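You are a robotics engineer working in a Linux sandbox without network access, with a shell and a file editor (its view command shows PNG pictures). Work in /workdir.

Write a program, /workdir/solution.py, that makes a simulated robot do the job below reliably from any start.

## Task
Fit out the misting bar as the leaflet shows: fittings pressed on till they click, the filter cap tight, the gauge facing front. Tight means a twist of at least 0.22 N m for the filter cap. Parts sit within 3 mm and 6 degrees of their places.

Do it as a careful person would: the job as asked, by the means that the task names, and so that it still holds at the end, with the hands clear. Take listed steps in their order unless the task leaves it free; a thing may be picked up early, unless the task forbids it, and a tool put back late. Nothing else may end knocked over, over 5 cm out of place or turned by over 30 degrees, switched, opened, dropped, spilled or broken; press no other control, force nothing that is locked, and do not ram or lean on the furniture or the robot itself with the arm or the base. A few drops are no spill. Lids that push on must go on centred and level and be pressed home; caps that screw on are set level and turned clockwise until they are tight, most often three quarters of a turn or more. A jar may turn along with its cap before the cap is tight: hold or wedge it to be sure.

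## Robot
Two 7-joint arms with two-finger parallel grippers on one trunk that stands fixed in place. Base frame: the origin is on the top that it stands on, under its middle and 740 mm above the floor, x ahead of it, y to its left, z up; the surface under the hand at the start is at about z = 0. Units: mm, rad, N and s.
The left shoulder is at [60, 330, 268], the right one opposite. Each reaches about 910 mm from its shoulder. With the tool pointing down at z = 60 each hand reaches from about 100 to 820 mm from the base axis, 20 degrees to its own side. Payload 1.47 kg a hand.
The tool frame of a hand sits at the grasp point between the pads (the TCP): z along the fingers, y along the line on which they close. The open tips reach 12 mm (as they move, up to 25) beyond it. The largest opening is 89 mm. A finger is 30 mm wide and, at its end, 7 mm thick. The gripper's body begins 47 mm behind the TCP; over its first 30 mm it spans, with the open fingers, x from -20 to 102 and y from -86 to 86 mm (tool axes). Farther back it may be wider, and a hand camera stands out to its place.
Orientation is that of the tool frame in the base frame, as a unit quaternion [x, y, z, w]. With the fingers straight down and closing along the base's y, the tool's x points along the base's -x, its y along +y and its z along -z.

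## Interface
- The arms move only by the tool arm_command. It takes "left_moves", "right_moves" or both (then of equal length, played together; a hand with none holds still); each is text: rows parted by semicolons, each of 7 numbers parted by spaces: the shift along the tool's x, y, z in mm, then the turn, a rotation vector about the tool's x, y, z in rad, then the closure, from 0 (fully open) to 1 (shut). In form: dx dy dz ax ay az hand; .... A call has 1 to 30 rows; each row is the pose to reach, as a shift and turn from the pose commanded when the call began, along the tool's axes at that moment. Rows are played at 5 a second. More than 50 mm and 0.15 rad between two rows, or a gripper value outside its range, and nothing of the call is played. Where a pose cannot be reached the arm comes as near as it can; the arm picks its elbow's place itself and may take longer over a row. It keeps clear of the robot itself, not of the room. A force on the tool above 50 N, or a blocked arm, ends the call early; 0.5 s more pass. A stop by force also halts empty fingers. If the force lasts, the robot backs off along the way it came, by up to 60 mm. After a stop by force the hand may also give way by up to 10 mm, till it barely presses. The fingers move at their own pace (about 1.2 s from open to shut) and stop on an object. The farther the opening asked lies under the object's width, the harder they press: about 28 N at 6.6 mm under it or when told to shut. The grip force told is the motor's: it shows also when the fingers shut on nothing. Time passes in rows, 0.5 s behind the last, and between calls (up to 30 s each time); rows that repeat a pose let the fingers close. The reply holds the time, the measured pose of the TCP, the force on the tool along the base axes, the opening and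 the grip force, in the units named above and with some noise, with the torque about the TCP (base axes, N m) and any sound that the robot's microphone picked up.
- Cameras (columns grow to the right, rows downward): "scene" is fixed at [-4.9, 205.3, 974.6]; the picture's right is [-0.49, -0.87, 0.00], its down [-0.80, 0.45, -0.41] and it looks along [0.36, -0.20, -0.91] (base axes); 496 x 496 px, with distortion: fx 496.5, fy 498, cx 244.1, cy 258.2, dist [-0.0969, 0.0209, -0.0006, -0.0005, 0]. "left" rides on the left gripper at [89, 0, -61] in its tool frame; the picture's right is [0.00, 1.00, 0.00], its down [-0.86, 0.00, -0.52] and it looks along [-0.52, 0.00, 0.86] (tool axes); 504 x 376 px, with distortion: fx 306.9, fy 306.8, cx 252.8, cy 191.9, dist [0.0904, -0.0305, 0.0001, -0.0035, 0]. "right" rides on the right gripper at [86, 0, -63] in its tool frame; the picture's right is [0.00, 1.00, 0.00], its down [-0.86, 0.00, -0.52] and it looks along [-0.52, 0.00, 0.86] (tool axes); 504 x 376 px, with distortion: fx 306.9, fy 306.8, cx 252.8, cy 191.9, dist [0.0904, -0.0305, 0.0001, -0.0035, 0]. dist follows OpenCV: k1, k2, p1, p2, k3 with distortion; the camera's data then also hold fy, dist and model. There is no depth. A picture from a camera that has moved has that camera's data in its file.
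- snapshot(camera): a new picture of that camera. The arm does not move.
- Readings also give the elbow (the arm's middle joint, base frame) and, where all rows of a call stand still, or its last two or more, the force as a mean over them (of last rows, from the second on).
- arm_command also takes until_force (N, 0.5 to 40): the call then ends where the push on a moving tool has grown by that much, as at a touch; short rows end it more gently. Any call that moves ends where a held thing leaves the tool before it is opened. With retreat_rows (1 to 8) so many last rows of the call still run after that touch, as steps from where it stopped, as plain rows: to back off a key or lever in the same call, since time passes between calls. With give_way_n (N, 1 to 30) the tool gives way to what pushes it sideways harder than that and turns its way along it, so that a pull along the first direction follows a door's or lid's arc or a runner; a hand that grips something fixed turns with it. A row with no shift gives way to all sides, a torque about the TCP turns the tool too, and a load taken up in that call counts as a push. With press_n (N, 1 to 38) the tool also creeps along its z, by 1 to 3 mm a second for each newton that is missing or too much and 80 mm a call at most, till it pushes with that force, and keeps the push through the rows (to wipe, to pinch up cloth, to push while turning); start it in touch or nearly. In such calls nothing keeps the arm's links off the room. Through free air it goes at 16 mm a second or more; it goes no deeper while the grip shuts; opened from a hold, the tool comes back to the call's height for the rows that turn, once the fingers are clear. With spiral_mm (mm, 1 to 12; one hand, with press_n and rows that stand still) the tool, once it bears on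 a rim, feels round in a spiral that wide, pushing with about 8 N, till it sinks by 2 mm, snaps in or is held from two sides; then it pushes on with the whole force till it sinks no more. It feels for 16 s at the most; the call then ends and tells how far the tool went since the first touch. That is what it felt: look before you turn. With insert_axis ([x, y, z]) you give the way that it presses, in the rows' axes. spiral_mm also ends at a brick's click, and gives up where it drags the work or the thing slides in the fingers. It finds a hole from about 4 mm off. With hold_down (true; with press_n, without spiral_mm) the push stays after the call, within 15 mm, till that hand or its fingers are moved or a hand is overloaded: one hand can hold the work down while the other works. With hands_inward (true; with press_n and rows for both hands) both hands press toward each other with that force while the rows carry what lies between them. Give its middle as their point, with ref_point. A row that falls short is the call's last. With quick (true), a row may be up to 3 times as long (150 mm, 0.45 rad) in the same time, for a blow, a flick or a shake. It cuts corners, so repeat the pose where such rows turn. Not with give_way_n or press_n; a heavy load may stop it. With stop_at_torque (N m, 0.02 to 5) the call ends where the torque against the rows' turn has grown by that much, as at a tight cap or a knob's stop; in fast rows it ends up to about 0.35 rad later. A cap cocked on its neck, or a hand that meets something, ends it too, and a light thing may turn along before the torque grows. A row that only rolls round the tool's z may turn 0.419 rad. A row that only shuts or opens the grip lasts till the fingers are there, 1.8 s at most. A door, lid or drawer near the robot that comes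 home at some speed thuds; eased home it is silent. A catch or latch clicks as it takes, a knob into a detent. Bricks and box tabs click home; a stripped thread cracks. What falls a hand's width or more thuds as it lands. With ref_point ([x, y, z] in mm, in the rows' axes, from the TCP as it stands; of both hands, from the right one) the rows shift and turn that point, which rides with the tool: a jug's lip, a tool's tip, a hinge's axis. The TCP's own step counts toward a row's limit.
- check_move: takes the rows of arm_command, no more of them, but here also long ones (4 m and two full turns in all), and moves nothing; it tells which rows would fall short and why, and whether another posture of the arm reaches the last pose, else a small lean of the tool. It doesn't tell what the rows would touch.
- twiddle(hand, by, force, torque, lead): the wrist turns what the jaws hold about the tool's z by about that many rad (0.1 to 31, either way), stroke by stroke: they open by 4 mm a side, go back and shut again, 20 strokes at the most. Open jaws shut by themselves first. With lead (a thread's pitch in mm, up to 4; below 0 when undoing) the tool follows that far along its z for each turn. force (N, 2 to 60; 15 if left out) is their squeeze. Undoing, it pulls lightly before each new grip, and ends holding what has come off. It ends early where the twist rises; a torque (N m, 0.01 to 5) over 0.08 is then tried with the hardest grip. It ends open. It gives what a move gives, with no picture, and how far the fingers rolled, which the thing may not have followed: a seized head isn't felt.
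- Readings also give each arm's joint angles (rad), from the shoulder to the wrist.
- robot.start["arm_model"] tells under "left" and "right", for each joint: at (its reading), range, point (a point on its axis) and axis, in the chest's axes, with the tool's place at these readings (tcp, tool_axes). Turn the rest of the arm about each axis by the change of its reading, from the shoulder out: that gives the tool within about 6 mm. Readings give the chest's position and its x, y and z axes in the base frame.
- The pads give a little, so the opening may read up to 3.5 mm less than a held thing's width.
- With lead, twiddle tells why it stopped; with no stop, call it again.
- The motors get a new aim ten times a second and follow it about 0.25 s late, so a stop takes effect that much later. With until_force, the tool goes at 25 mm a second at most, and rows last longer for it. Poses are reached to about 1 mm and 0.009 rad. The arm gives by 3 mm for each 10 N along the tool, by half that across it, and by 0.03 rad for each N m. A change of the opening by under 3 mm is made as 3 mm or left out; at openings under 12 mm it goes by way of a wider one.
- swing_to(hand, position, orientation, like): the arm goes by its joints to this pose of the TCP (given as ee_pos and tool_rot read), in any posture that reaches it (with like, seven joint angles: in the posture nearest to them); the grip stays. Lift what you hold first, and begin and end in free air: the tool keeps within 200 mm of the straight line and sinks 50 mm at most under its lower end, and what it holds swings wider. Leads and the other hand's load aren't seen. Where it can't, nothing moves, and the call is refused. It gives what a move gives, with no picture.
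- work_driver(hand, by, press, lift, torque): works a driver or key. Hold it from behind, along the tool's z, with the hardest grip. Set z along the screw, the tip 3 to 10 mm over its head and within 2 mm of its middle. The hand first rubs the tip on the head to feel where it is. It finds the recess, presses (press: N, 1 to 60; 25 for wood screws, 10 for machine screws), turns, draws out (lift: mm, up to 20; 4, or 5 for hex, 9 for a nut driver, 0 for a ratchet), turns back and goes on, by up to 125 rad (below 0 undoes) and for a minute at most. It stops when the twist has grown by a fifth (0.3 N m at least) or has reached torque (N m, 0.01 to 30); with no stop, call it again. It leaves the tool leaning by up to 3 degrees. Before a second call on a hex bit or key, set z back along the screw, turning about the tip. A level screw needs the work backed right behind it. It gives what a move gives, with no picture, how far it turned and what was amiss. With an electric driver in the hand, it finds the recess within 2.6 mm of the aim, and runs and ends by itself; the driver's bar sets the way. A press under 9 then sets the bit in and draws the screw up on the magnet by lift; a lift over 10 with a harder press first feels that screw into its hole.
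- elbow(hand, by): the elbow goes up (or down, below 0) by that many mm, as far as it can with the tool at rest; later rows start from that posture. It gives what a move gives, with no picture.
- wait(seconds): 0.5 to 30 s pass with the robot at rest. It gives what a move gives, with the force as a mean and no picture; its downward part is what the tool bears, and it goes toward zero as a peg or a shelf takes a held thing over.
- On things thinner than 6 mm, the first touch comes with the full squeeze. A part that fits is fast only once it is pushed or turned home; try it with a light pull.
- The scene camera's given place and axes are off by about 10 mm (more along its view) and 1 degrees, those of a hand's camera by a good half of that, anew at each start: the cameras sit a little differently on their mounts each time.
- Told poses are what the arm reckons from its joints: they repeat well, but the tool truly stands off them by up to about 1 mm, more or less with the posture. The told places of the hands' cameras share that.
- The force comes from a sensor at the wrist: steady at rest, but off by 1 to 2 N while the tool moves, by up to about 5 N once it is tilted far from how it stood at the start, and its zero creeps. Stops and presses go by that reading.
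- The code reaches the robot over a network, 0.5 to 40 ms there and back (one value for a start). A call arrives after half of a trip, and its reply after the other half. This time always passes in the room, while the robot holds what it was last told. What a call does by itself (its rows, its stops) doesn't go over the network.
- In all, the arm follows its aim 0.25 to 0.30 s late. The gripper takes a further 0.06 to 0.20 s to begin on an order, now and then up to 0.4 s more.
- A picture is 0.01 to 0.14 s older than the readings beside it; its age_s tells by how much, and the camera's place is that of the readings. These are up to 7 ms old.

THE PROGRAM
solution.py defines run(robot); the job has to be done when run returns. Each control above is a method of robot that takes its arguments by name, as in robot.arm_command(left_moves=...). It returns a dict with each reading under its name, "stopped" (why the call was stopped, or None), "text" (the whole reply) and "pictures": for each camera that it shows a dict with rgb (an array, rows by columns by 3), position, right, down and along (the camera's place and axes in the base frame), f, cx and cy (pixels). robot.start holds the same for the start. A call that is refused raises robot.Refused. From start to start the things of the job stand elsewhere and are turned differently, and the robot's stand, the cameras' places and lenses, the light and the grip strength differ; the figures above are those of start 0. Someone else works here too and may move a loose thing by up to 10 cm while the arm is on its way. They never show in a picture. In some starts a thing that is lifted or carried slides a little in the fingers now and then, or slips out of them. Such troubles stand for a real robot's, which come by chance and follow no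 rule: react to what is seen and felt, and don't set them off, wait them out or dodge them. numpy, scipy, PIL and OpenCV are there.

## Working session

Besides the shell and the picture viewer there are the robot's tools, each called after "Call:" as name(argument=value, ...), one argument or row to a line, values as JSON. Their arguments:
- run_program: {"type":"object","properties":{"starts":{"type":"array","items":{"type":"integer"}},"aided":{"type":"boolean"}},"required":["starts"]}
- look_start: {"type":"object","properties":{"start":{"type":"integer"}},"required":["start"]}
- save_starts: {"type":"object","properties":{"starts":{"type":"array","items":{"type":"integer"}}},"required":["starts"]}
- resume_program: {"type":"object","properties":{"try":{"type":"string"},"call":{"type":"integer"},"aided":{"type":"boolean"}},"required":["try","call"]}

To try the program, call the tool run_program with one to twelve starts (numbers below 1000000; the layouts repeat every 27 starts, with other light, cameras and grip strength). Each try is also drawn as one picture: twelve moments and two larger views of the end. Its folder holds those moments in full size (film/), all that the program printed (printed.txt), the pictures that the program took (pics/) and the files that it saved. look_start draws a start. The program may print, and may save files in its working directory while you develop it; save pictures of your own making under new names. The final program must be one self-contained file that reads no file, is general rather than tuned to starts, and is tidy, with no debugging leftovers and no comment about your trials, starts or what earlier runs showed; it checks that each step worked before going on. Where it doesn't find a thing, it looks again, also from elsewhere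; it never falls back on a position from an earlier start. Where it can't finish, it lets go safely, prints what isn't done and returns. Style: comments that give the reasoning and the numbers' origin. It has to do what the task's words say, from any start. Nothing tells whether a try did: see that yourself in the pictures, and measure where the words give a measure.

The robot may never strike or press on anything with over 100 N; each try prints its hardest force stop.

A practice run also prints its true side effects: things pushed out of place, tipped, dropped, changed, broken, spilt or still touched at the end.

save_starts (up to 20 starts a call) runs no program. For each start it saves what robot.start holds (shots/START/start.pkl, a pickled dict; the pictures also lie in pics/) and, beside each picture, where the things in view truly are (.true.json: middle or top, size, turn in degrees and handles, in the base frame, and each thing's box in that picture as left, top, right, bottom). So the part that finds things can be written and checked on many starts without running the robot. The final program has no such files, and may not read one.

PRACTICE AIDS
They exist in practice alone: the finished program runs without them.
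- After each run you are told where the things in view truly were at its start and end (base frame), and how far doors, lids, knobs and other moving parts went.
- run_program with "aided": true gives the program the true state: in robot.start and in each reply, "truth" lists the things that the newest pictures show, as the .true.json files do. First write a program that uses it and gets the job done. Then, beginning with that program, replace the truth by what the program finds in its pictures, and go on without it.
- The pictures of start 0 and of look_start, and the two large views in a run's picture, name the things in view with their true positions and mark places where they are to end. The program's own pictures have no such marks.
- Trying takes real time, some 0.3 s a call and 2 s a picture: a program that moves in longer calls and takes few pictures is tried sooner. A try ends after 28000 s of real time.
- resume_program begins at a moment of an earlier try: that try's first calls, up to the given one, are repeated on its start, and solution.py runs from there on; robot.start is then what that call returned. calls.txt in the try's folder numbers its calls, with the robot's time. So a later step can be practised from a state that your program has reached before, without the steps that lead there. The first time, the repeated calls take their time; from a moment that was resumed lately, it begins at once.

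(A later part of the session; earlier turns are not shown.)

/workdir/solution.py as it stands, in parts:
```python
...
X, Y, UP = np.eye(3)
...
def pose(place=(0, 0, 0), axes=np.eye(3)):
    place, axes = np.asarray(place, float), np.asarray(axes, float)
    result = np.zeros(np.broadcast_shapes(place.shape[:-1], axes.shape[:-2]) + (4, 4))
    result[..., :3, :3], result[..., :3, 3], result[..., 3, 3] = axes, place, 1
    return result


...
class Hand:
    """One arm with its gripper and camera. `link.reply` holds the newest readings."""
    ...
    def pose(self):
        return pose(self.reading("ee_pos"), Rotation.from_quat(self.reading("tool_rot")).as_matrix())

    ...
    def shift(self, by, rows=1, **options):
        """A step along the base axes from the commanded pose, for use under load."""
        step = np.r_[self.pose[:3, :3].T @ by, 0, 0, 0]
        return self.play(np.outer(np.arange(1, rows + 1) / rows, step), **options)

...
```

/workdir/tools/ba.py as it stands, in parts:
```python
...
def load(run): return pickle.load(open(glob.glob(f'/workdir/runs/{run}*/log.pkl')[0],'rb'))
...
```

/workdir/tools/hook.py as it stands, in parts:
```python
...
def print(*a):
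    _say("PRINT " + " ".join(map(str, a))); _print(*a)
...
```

```bash
cd /workdir; python3 - <<'E'
import pickle
s,log=pickle.load(open('runs/025_start3/log.pkl','rb'))
calls=[(n,k) for n,k,r in log[355:362] if n=='swing_to' and not isinstance(r,str)]
seq=[(n,k) for n,k,r in log[355:362] if not isinstance(r,str)]
open('exp/side.py','w').write(f'''

SEQ={seq!r}
def run(robot):
    class L(Link):
        def __init__(s, robot): s.robot, s.reply, s.sounds = robot, robot.start, []
    link = L(robot); side = "right"
    h = Hand.__new__(Hand); h.side, h.link, h.robot = side, link, robot
    h.part = None; h.opening = 0; h.commanded = h.pose
    for n,k in SEQ:
        r = getattr(robot,n)(**k)
        if n=='snapshot': print([t for t in r.get("truth", []) if "red" in t["name"]])
    robot.snapshot(camera="right")
    for k in range(16):
        h.shift(-1.3*UP); print(h.pose[:3,3].round(1), h.force, link.sounds)
        if k%4==3:
            r=robot.snapshot(camera="left"); print([(t['centre'],t['tilt']) for t in r.get("truth", []) if "red mist" in t["name"]])
        if link.sounds: break
''')
E
cat src/[a-z]_*.py exp/side.py > solution.py; grep -c . runs/025_start3/calls.txt; sed -n 376,377p runs/025_start3/calls.txt
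```

```text
1944
376 677.6 s arm_command
377 678.4 s arm_command
```

Call:
resume_program(
  try="025_start3",
  call=371,
  aided=true,
)

```text
start 3: the program crashed; ended at 677 s after 2 calls; force stops 0; side effects: mist nozzle red is still touched; picture: runs/027_start3/film.png
truly, at the start (base frame, mm): misting bar stand middle [270.0, 61.0, 37.0], turned 168.0 degrees; filter screen middle [391.0, -179.0, 25.0], turned 47.0 degrees; red riser pipe middle [457.0, 203.0, 10.0], turned -29.0 degrees; red mist nozzle middle [322.0, 239.0, 18.0], turned 131.0 degrees; yellow riser pipe middle [390.0, 290.0, 61.0], turned -90.0 degrees; yellow mist nozzle middle [228.0, 328.0, 18.0], turned 120.0 degrees; green riser pipe middle [390.0, 350.0, 74.0], turned -90.0 degrees; green mist nozzle middle [301.0, 326.0, 18.0], turned 126.0 degrees; pressure gauge middle [441.0, -324.0, 13.0], turned -148.0 degrees; end stopper middle [228.0, -379.0, 20.0], turned 113.0 degrees; tap grip middle [224.0, 200.0, 17.0], turned -177.0 degrees; hose coupling middle [166.0, 338.0, 13.0], turned 158.0 degrees; leaflet middle [570.0, -7.0, 133.0], turned -94.0 degrees; ware board middle [310.0, 290.0, 13.0], turned -90.0 degrees
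truly, at the end (base frame, mm): misting bar stand middle [270.0, 61.0, 37.0], turned 168.0 degrees; filter screen middle [391.0, -179.0, 25.0], turned 47.0 degrees; red riser pipe middle [175.0, 45.0, 75.0], turned 134.0 degrees; red mist nozzle middle [175.0, 46.0, 128.0], turned 55.0 degrees; yellow riser pipe middle [243.0, 30.0, 88.0], turned 94.0 degrees; yellow mist nozzle middle [243.0, 30.0, 145.0], turned -61.0 degrees; filter cap middle [284.0, -311.0, 22.0], turned 14.0 degrees; pressure gauge middle [441.0, -324.0, 13.0], turned -148.0 degrees; end stopper middle [228.0, -379.0, 20.0], turned 113.0 degrees; tap grip middle [224.0, 200.0, 17.0], turned -177.0 degrees; hose coupling middle [166.0, 338.0, 13.0], turned 158.0 degrees; ware board middle [311.0, 290.0, 13.0], turned -90.0 degrees; leaflet middle [570.0, -7.0, 133.0], turned -94.0 degrees; ware board middle [301.0, -295.0, 13.0], turned -88.0 degrees; blue thumb pot middle [225.0, 187.0, -299.0], turned -90.0 degrees
Traceback (most recent call last):
  File "solution.py", line 2355, in run
    r = getattr(robot,n)(**k)
Refused: it found no way there; nothing moved
```

```bash
cd /workdir; python3 - <<'E'
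import pickle,re
s,log=pickle.load(open('runs/025_start3/log.pkl','rb'))
for i in range(355,372): print(i+1,log[i][0],'REFUSED' if isinstance(log[i][2],str) else '')
seq=[(n,k) for n,k,r in log[355:358]+log[368:371] if not isinstance(r,str)]+[('snapshot',{'camera':'left'})]
t=open('exp/side.py').read()
t=re.sub(r'SEQ=.*',lambda m:f'SEQ={seq!r}',t)
open('exp/side.py','w').write(t)
E
cat src/[a-z]_*.py exp/side.py > solution.py
```

```text
356 swing_to 
357 swing_to 
358 snapshot 
359 swing_to 
360 swing_to 
361 swing_to 
362 snapshot 
363 swing_to 
364 swing_to 
365 swing_to 
366 swing_to 
367 swing_to 
368 swing_to 
369 arm_command 
370 arm_command 
371 arm_command 
372 arm_command 
```

Call:
resume_program(
  try="025_start3",
  call=355,
  aided=true,
)

```text
start 3: the program ran to its end; ended at 664 s after 28 calls; force stops 0; side effects: mist nozzle red is still touched; mist nozzle red does not stay where it was left; picture: runs/028_start3/film.png
truly, at the start (base frame, mm): misting bar stand middle [270.0, 61.0, 37.0], turned 168.0 degrees; filter screen middle [391.0, -179.0, 25.0], turned 47.0 degrees; red riser pipe middle [457.0, 203.0, 10.0], turned -29.0 degrees; red mist nozzle middle [322.0, 239.0, 18.0], turned 131.0 degrees; yellow riser pipe middle [390.0, 290.0, 61.0], turned -90.0 degrees; yellow mist nozzle middle [228.0, 328.0, 18.0], turned 120.0 degrees; green riser pipe middle [390.0, 350.0, 74.0], turned -90.0 degrees; green mist nozzle middle [301.0, 326.0, 18.0], turned 126.0 degrees; pressure gauge middle [441.0, -324.0, 13.0], turned -148.0 degrees; end stopper middle [228.0, -379.0, 20.0], turned 113.0 degrees; tap grip middle [224.0, 200.0, 17.0], turned -177.0 degrees; hose coupling middle [166.0, 338.0, 13.0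], turned 158.0 degrees; leaflet middle [570.0, -7.0, 133.0], turned -94.0 degrees; ware board middle [310.0, 290.0, 13.0], turned -90.0 degrees
truly, at the end (base frame, mm): misting bar stand middle [270.0, 61.0, 37.0], turned 168.0 degrees; filter screen middle [391.0, -179.0, 25.0], turned 47.0 degrees; red riser pipe middle [175.0, 45.0, 75.0], turned 134.0 degrees; red mist nozzle middle [175.0, 47.0, 123.0], turned 50.0 degrees; yellow riser pipe middle [243.0, 30.0, 88.0], turned 94.0 degrees; yellow mist nozzle middle [243.0, 30.0, 145.0], turned -61.0 degrees; green riser pipe middle [312.0, 16.0, 100.0], turned -159.0 degrees; green mist nozzle middle [311.0, 16.0, 169.0], turned -60.0 degrees; end stopper middle [228.0, -379.0, 20.0], turned 113.0 degrees; tap grip middle [224.0, 200.0, 17.0], turned -177.0 degrees; hose coupling middle [166.0, 338.0, 13.0], turned 158.0 degrees; ware board middle [311.0, 290.0, 13.0], turned -90.0 degrees; leaflet middle [570.0, -7.0, 133.0], turned -94.0 degrees; ware board middle [301.0, -295.0, 13.0], turned -88.0 degrees; blue thumb pot middle [225.0, 187.0, -299.0], turned -90.0 degrees; green thumb pot middle [306.0, 187.0, -299.0], turned -90.0 degrees
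[{'name': 'red riser pipe', 'centre': [175.0, 45.0, 75.0], 'size': [21.0, 21.0, 76.0], 'yaw': 134.0, 'tilt': 0, 'foot_top_z': [37.0, 113.0]}, {'name': 'red mist nozzle', 'centre': [176.0, 45.0, 150.0], 'size': [19.0, 19.0, 32.0], 'yaw': 55.0, 'tilt': 1, 'foot_top_z': [134.0, 167.0]}]
[{'name': 'red riser pipe', 'centre': [175.0, 45.0, 75.0], 'size': [21.0, 21.0, 76.0], 'yaw': 134.0, 'tilt': 0, 'foot_top_z': [37.0, 113.0]}, {'name': 'red mist nozzle', 'centre': [175.0, 46.0, 128.0], 'size': [19.0, 19.0, 32.0], 'yaw': 55.0, 'tilt': 2, 'foot_top_z': [111.0, 145.0]}]
[186.9  68.  127.1] [0.7 0.7 6.9] []
[186.7  67.9 126.9] [1.8 1.  7.6] []
[186.8  67.8 126.2] [2.  0.9 9.9] []
[186.7  67.9 125.8] [ 1.7  0.8 13. ] []
[([175.0, 46.0, 126.0], 3)]
[186.9  67.7 124.6] [ 1.6  0.8 12.7] []
[186.8  67.8 124.3] [ 1.9  0.  15.1] []
[186.8  68.1 124. ] [ 1.8  0.  17.1] []
[186.8  68.4 123.5] [ 1.5  0.2 19.4] []
[([175.0, 46.0, 124.0], 4)]
[186.8  69.  122.9] [ 1.7  0.3 22.3] []
[186.8  69.  122.8] [ 1.1  1.2 23.1] []
[187.   69.3 122.1] [ 1.   1.3 25.2] []
[186.9  69.5 121.6] [ 2.5  1.8 26.3] []
[([175.0, 47.0, 123.0], 8)]
[186.8  69.5 120. ] [ 2.   1.7 26.9] []
[186.9  69.9 119.1] [ 1.   0.9 25.7] []
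[186.7  69.4 117.7] [ 2.6  2.  25.5] []
[186.8  69.6 115. ] [ 2.7  2.  24.2] []
[([175.0, 47.0, 123.0], 6)]
```

```bash
cd /workdir && ls && wc -l src/*.py && ls runs | tail -20
```

```text
__pycache__
exp
pics
runs
shots
solution.py
src
src_ctx3
src_ctx4
src_ctx5
src_ctx7
start0
tools
view
   159 src/a_geometry.py
   260 src/b_kit.py
   497 src/c_vision.py
   239 src/d_space.py
   261 src/e_hand.py
   259 src/f_bench.py
   179 src/g_plan.py
   490 src/h_job.py
  2344 total
019_start0
020_start0
021_start0
022_start0
023_start0
024_start0
024_start1
024_start12
024_start13
024_start24
024_start3
024_start6
024_start9
025_start0
025_start12
025_start13
025_start3
026_start3
027_start3
028_start3
```

```bash
cd /workdir && cat src/a_geometry.py src/b_kit.py
```

```text
import copy
from collections import namedtuple

import cv2
import numpy as np
from scipy import ndimage
from scipy.optimize import least_squares
from scipy.spatial import ConvexHull
from scipy.spatial.transform import Rotation

# --------------------------------------------------------------------------------------
# Geometry. A pose is a 4 x 4 matrix; every helper also takes stacks of them.
# --------------------------------------------------------------------------------------

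X, Y, UP = np.eye(3)
DEG = np.pi / 180


class Setback(Exception):
    """A step did not go as planned; the caller looks again and tries anew."""


class Lost(Setback):
    """A thing can't be found anywhere."""


class Slipped(Setback):
    """A part has left the fingers."""


class Moved(Setback):
    """Things are no longer where they were seen."""

    def __init__(self, things):
        super().__init__("no longer in place: " + ", ".join(thing.name for thing in things))
        self.things = things


def length(v):
    return np.linalg.norm(v, axis=-1)


def unit(v):
    return np.asarray(v, float) / np.maximum(length(v), 1e-9)[..., None]


def dot(a, b):
    return (a * b).sum(-1)


def angle(a, b):
    return np.arccos(np.clip(dot(unit(a), unit(b)), -1, 1))


def swivel(a, b):
    """The rotation vector of the shortest turn from one direction to another."""
    return unit(np.cross(a, b)) * angle(a, b)[..., None]


def pose(place=(0, 0, 0), axes=np.eye(3)):
    place, axes = np.asarray(place, float), np.asarray(axes, float)
    result = np.zeros(np.broadcast_shapes(place.shape[:-1], axes.shape[:-2]) + (4, 4))
    result[..., :3, :3], result[..., :3, 3], result[..., 3, 3] = axes, place, 1
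    return result


def turn(axis, by):
    """The pose that turns about a unit axis through the origin (Rodrigues' formula)."""
    cross = np.cross(np.eye(3), axis)
    by = np.asarray(by, float)[..., None, None]
    return pose(axes=np.eye(3) + np.sin(by) * cross + (1 - np.cos(by)) * cross @ cross)


def twist(step):
    """The pose of a shift (first three numbers) and a rotation vector (last three)."""
    step = np.asarray(step, float)
    return pose(step[..., :3], Rotation.from_rotvec(step[..., 3:].reshape(-1, 3)).as_matrix().reshape(*step.shape[:-1], 3, 3))


def about(pivot, step):
    """The same with the turn about a pivot."""
    return pose(pivot) @ twist(step) @ pose(np.negative(pivot))


def step_of(frame):
    """The inverse of twist()."""
    return np.concatenate([frame[..., :3, 3], Rotation.from_matrix(frame[..., :3, :3]).as_rotvec()], -1)


def inverse(frame):
    axes = np.swapaxes(frame[..., :3, :3], -1, -2)
    return pose(-(axes @ frame[..., :3, 3:])[..., 0], axes)


def carry(frame, points):
    """Points given in a frame, as seen from outside it."""
    points = np.asarray(points, float)
    if points.ndim == 1:
        return frame[..., :3, :3] @ points + frame[..., :3, 3]
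    return points @ np.swapaxes(frame[..., :3, :3], -1, -2) + frame[..., None, :3, 3]


def blend(frame, other, share):
    """The pose that share of the way from one to another."""
    return frame @ twist(share * step_of(inverse(frame) @ other))


def raised(frame, height):
    return pose(np.multiply.outer(height, UP)) @ frame


def heading(direction):
    return np.arctan2(direction[..., 1], direction[..., 0])


def levelled(frame):
    """The nearest pose that stands flat on the table."""
    return pose(frame[:3, 3] * [1, 1, 0]) @ turn(UP, heading(frame[:3, 0]))


def grid(*ranges):
    """Every combination of the values, one column for each range."""
    return [g.ravel() for g in np.meshgrid(*[np.asarray(r) for r in ranges], indexing="ij")]


def circle(count):
    return np.arange(count) * 2 * np.pi / count


def box_distance(points, low, high):
    """Distance from points to a box along the axes; below zero inside it."""
    out = np.maximum(low - points, points - high)
    return length(np.maximum(out, 0)) + np.minimum(out.max(-1), 0)


def box_corners(low, high):
    return np.column_stack(grid(*zip(low, high))).astype(float)


def swollen(corners, by):
    """The corners of a convex solid, moved out from its middle."""
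    return corners + 1.5 * by * unit(corners - corners.mean(0))


def moved_balls(frames, balls):
    """Balls (x, y, z, radius) given in a frame, as seen from outside it."""
    centres = carry(frames, balls[:, :3])
    return np.concatenate([centres, np.broadcast_to(balls[:, 3:], centres.shape[:-1] + (1,))], -1)


FINGERS_DOWN = pose(axes=np.diag([-1, 1, -1]))


def leaning_tools(yaws, leans, toward):
    """Tool orientations: fingers down, turned by a yaw, then leant toward a heading."""
    yaw, lean, way = grid(yaws, leans, toward)
    keep = (lean > 0) | (way == way[0])
    yaw, lean, way = yaw[keep], lean[keep], way[keep]
    return turn(UP, way) @ turn(Y, lean) @ turn(UP, yaw - way) @ FINGERS_DOWN


# --------------------------------------------------------------------------------------
# The things of the job, built from convex pieces. Sizes are the kit's, in mm, measured in
# calibrated pictures. A part's z runs from its foot (the end that goes on) to its top.
# --------------------------------------------------------------------------------------

COLOURS = ["red", "yellow", "green", "blue", "white", "brass", "metal", "steel", "black", "wood", "rack", "table", "none"]
RANDOM = np.random.default_rng(0)
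SIDES = 24  # a round piece's facets: they stray from the circle by under 1 % of its radius


class Piece:
    """A convex solid between two polygons, with points along its edges."""

    def __init__(self, colour, lower, upper, spacing):
        self.colour, self.spacing, count = colour, spacing, len(lower)
        self.corners = np.vstack([lower, upper])
        self.middle = self.corners.mean(0)
        after = np.roll(np.arange(count), -1)
        end = np.cross(lower[1] - lower[0], lower[2] - lower[1])
        normals = unit(np.vstack([np.cross(lower[after] - lower, upper - lower), end, end]))
        anchors = np.vstack([lower, lower[0], upper[0]])
        normals *= np.sign(dot(normals, anchors - self.middle))[:, None]
        self.planes = np.column_stack([normals, -dot(normals, anchors)])
        self.volume = cv2.contourArea(np.float32((lower - lower[0]) @ np.linalg.svd(end[None])[2][1:].T)) * length(upper.mean(0) - lower.mean(0))
        side = np.arange(count)
        start, stop = np.vstack([lower, upper, lower]), np.vstack([lower[after], upper[after], upper])
        faces = np.column_stack([np.tile(side, 3), np.r_[[count] * count, [count + 1] * count, (side - 1) % count]])
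        shares = np.maximum(1, np.round(length(stop - start) / spacing)).astype(int)
        edge = np.repeat(np.arange(len(shares)), shares)
        along = np.concatenate([(np.arange(n) + 0.5) / n for n in shares])
        self.points = start[edge] + (stop - start)[edge] * along[:, None]
        self.tangents, self.normals = unit(stop - start)[edge], normals[faces[edge]]

    def moved(self, frame):
        return Piece(self.colour, *np.split(carry(frame, self.corners), 2), self.spacing)


def drum(colour, z0, z1, r0, r1=None, frame=pose(), sides=SIDES):
    ring = np.column_stack([np.sin(circle(sides)), np.cos(circle(sides)), np.zeros(sides)])
    ends = [carry(frame, ring * r + UP * z) for z, r in ((z0, r0), (z1, r1 or r0))]
    return Piece(colour, *ends, spacing=2.0)


def block(colour, low, high, frame=pose()):
    corners = carry(frame, box_corners(low, high))
    return Piece(colour, corners[[0, 4, 6, 2]], corners[[1, 5, 7, 3]], spacing=8.0)


class Shape:
    """Pieces for the cameras; balls (x, y, z, radius) and slabs for keeping clear."""

    def __init__(self, pieces, balls=(), slabs=()):
        self.pieces, self.slabs = list(pieces), list(slabs)
        self.balls = np.reshape(balls, (-1, 4))
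        self.colours = np.array([p.colour for p in pieces])
        self.owner = np.concatenate([[k] * len(p.points) for k, p in enumerate(pieces)])
        self.points, self.tangents, self.normals = (
            np.concatenate([getattr(p, name) for p in pieces]) for name in ("points", "tangents", "normals"))
        self.planes = np.array([np.resize(p.planes, (SIDES + 2, 4)) for p in pieces])
        self.middles = np.array([p.middle for p in pieces])
        self.radii = np.array([length(p.corners - p.middle).max() for p in pieces])
        self.corners = np.vstack([p.corners for p in pieces])
        self.middle = (self.corners.min(0) + self.corners.max(0)) / 2

    def joined(self, other, frame):
        """This shape with another one fixed to it in a pose."""
        return Shape(self.pieces + [p.moved(frame) for p in other.pieces], [*self.balls, *moved_balls(frame, other.balls)], self.slabs)

    def rests(self):
        """The directions that point down when the shape rests on a level surface: those in
        which its centre of mass lies over a face of its hull. Spigots are thin-walled."""
        masses = [p.volume * (0.5 if np.isclose(p.corners[:, 0].max(), SPIGOT_RADIUS) else 1) for p in self.pieces]
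        centre, planes = np.average(self.middles, 0, masses), ConvexHull(self.corners).equations
        feet = centre - planes[:, :3] * (planes @ np.r_[centre, 1])[:, None]
        return planes[(feet @ planes[:, :3].T + planes[:, 3]).max(1) < 1e-3, :3]

    def depth(self, points):
        """For each point and piece, how far inside the piece it lies (below zero: outside)."""
        return -(self.planes[..., :3] @ points.T + self.planes[..., 3:]).max(1).T

    def spots(self, count):
        """Random points inside the coloured pieces, and as many in a shell round them."""
        coloured = [p for p in self.pieces if p.colour not in ("none", "steel") and p.volume > 30]
        shares = np.sqrt([p.volume for p in coloured])
        inside, shell = [], []
        for piece, share in zip(coloured, np.ceil(count * shares / shares.sum()).astype(int)):
            ends = RANDOM.choice(piece.points, (2, 8 * share))
            points = ends[0] + (ends[1] - ends[0]) * RANDOM.uniform(0.1, 0.3, (8 * share, 1))
            inside += [(*p, COLOURS.index(piece.colour)) for p in points[(self.depth(points) > 0.1).sum(1) < 2][:share]]
            out = unit(ends[0] - piece.middle)
            points = ends[0] + out * max(6, 0.1 * length(piece.corners - piece.middle).max())
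            shell += [(*p, COLOURS.index(piece.colour)) for p in points[self.depth(points).max(1) < -3][:share]]
        return np.array(inside), np.array(shell)


def rod(start, stop, radius):
    """Balls in a row, close enough to stand for a rod."""
    count = 2 + int(length(np.subtract(stop, start)) / max(0.8 * radius, 4))
    return [(*p, radius) for p in np.linspace(start, stop, count)]


def hoop(frame, radius, thickness):
    """Balls round the rim of a disc and one in its middle."""
    ring = np.column_stack([np.sin(circle(12)), np.cos(circle(12)), np.zeros(12)]) * (radius - thickness)
    return [(*p, thickness) for p in carry(frame, np.vstack([ring, [0, 0, 0]]))]


def slab(colour, low, high, frame=pose()):
    """A block that is kept clear of as a whole and, with balls of no size, by its edges."""
    piece = block(colour, low, high, frame)
    upper = piece.points[carry(inverse(frame), piece.points)[:, 2] > high[2] - 0.01]
    return piece, [(*p, 0) for p in upper], (frame, np.array(low, float), np.array(high, float))


def turned(profile):
    """A lathe-turned part from its sections (colour, from z, to z, radius[, upper radius])."""
    balls = []
    for _, z0, z1, *radii in profile:
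        r = max(radii)
        if z1 - z0 < 1:
            continue
        if r > 11:
            balls += [b for z in np.linspace(min(z0 + 4, z1 - 4), z1 - 4, 1 + int((z1 - z0) / 10)) for b in hoop(pose(UP * z), r + 0.5, 5)]
        else:
            inset = min(0.5 * r, (z1 - z0) / 2)
            balls += rod(UP * (z0 + inset), UP * (z1 - inset), r + 0.3)
    return Shape([drum(*section) for section in profile], balls)


RISERS = {"green": 126, "yellow": 101, "red": 76}
SPIGOT_RADIUS = 5.7


def riser_profile(colour, tall):
    return [(colour, 0, 16, SPIGOT_RADIUS), (colour, 16, 20, 10.3), (colour, 20, tall - 24, 6.4),
            ("black", tall - 24, tall - 11, 8.3), ("black", tall - 11, tall, 4.3)]


def nozzle_profile(colour):
    # The hexagon at the foot counts as round, midway between its flats and its corners.
    return [(colour, 0, 11.5, 8.9), (colour, 11.5, 17, 8.5), (colour, 17, 20.5, 8.5, 3), ("none", 20.5, 26, 1.3),
            (colour, 26, 30, 2, 8.5), (colour, 30, 32, 8.5)]


STOPPER = [("white", 0, 16, SPIGOT_RADIUS), ("white", 16, 21, 10.3), ("white", 21, 37, 7.5)]
SCREEN = [("black", -0.05, 0.5, 8), ("blue", 0, 6, 12), ("steel", 6, 44, 11.5), ("blue", 44, 50, 12), ("black", 49.5, 50.05, 8)]
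CAP = [("blue", 0, 23.5, 24.2), ("blue", 23.5, 26, 24.2, 22)]
COUPLING = [("brass", 0, 22, 13.2), ("brass", 22, 34, 9.9), ("brass", 34, 54, 6.5, 5.5)]
GAUGE_STEM = [("brass", 0, 16, SPIGOT_RADIUS), ("brass", 16, 20, 8.5), ("brass", 20, 30, 6)]
DIAL = pose(UP * 51) @ turn(X, 90 * DEG)  # its z looks out of the face, along the gauge's -y


def gauge_shape():
    stem = turned(GAUGE_STEM)
    dial = [drum(*section, 21, frame=DIAL) for section in (("metal", -10, -9), ("steel", -9, 9), ("metal", 9, 10))]
    balls = [b for z in (-5.5, 5.5) for b in hoop(DIAL @ pose(UP * z), 21.5, 5.5)]
    return Shape(stem.pieces + dial, [*stem.balls, *balls])


def tap_shape():
    # Six lobes, two of them along y, as in the leaflet's view from above.
    return Shape([drum("red", 0, 13, 17, sides=6), drum("red", 13, 16, 17, 14.5, sides=6)], hoop(pose(UP * 8), 17.5, 8.5))


# The stand's frame: the middle of its plate, x toward the bend, the front toward -y.
ROW = 36.0
RING_TOP = 52.3
RINGS = {"white": -120.0, "green": -50.0, "yellow": 20.0, "red": 90.0}
INLET, TAP_STEM, HOUSING, GAUGE_SOCKET = -120.0, -55.0, 25.0, 100.0


def stand_shape():
    plate, balls, plate_slab = slab("none", (-150, -65, 0), (150, 65, 4))
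    posts = [(x, ROW, section) for colour, x in RINGS.items() for section in (
        ("none", 12, 44, 12), (colour, 44, RING_TOP, 12.85), ("black", RING_TOP - 0.3, RING_TOP + 0.02, 7.6))]
    posts += [(INLET, -ROW, ("none", 12, 44, 12)), (INLET, -ROW, ("brass", 44, 62, 6.9)),
              (TAP_STEM, -ROW, ("none", 12, 46, 14)), (TAP_STEM, -ROW, ("brass", 46, 57.5, 3.6)),
              (HOUSING, -ROW, ("none", 12, 74, 18.5)), (GAUGE_SOCKET, -ROW, ("none", 12, RING_TOP, 13))]
    pieces = [plate]
    for x, y, section in posts:
        pieces.append(drum(*section, frame=pose((x, y, 0))))
        balls += [(x + u, y + v, z, r) for u, v, z, r in turned([section]).balls]
    for start, stop in (((-120, ROW), (135, ROW)), ((-120, -ROW), (135, -ROW)), ((135, -ROW), (135, ROW))):
        run = np.subtract(stop, start)
        pieces.append(drum("none", 0, length(run), 10, frame=pose((*start, 22)) @ turn(UP, heading(run)) @ turn(Y, 90 * DEG)))
        balls += rod((*start, 22), (*stop, 22), 14)  # the pipe with its clips
    return Shape(pieces, balls, [plate_slab])


BOARD_TOP, RACK_TOP, RACK_LENGTHS = 8.5, 26.3, (160, 130)


def board_shape(rack_length):
    """A board with the rack along its +x side."""
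    parts = [slab("wood", (-120, -100, 0), (120, 100, BOARD_TOP)), slab("rack", (66, -rack_length / 2, BOARD_TOP), (94, rack_length / 2, RACK_TOP))]
    return Shape([p[0] for p in parts], parts[0][1] + parts[1][1], [p[2] for p in parts])


def leaflet_shape():
    """A tent of card: the origin in the middle of its front edge, leaning back toward +x."""
    gable = np.array([(0., 0, 0), (193, 0, 0), (172, 0, 265)])
    _, balls, behind_sheet = slab("none", (0, -210, -170), (316, 210, 0), turn(Y, -57 * DEG))
    return Shape([Piece("metal", gable - 210 * Y, gable + 210 * Y, spacing=8.0)], balls, [behind_sheet])


class Thing:
    """A shape and where it stands, once that is known. A search for it starts from its
    `marks`: patches of some colour and width at some height over the table."""

    flat, squat, spigot = True, False, 0.0

    def __init__(self, name, shape, marks, yaws=circle(12)):
        self.name, self.marks, self.yaws, self.pose = name, marks, yaws, None
        self.whereabouts = None  # where to look first when its pose is unknown
        self.reshape(shape)

    def reshape(self, shape):
        self.shape = shape
        self.inside, self.shell = shape.spots(60) if self.marks else (None, None)

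    @property
    def middle(self):
        return carry(self.pose, self.shape.middle)


class Part(Thing):
    """A loose part. It may lie, lean or stand, on the table, on a board or in a rack."""

    flat = False

    def __init__(self, name, shape, colour, width, heights=(13, 30), more=()):
        super().__init__(name, shape, [(colour, width, height) for height in heights] + list(more))
        self.spigot = 16.0 if name in ("gauge", "stopper") or "riser" in name else 0.0
        # The turns about its axis that leave it looking the same, and those at which the pads
        # may close on it: the gauge has its faces and its rim.
        turns = {"gauge": circle(2), "tap": circle(6)}.get(name, circle(24))
        self.rolls = [0, np.pi / 2] if name == "gauge" else [0]
        self.twins = turn(UP, turns)
        if name == "screen":  # its two ends are alike
            self.twins = np.concatenate([self.twins, about(shape.middle, np.r_[0, 0, 0, np.pi * X]) @ self.twins])
        self.squat = name in ("cap", "tap")  # these lie on their foot
        self.rests = shape.rests()
        self.mounted = None  # its pose on the stand, while it is there but not yet fast
        self.holds = []


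def make_things():
    stand = Thing("stand", stand_shape(), [("green", 22, 50)])
    boards = [Thing("board", board_shape(rack_length), [("wood", 150, 5)]) for rack_length in RACK_LENGTHS]
    leaflet = Thing("leaflet", leaflet_shape(), [("metal", 200, 60)], np.linspace(-0.5, 0.5, 7))  # it faces its reader
    parts = [Part(f"{c} riser", turned(riser_profile(c, tall)), c, 16, (15, 50)) for c, tall in RISERS.items()]
    parts += [Part("cap", turned(CAP), "blue", 45, (30,)), Part("tap", tap_shape(), "red", 30, (15,)),
              Part("coupling", turned(COUPLING), "brass", 24, (17,)),
              Part("gauge", gauge_shape(), "brass", 14, (15, 33), [("metal", 30, 62)]),
              Part("screen", turned(SCREEN), "blue", 16, (16, 50, 58))]
    parts += [Part(f"{c} nozzle", turned(nozzle_profile(c)), c, 18, (14,)) for c in RISERS]
    parts += [Part("stopper", turned(STOPPER), "white", 18, (15,))]
    return stand, boards, leaflet, parts
```

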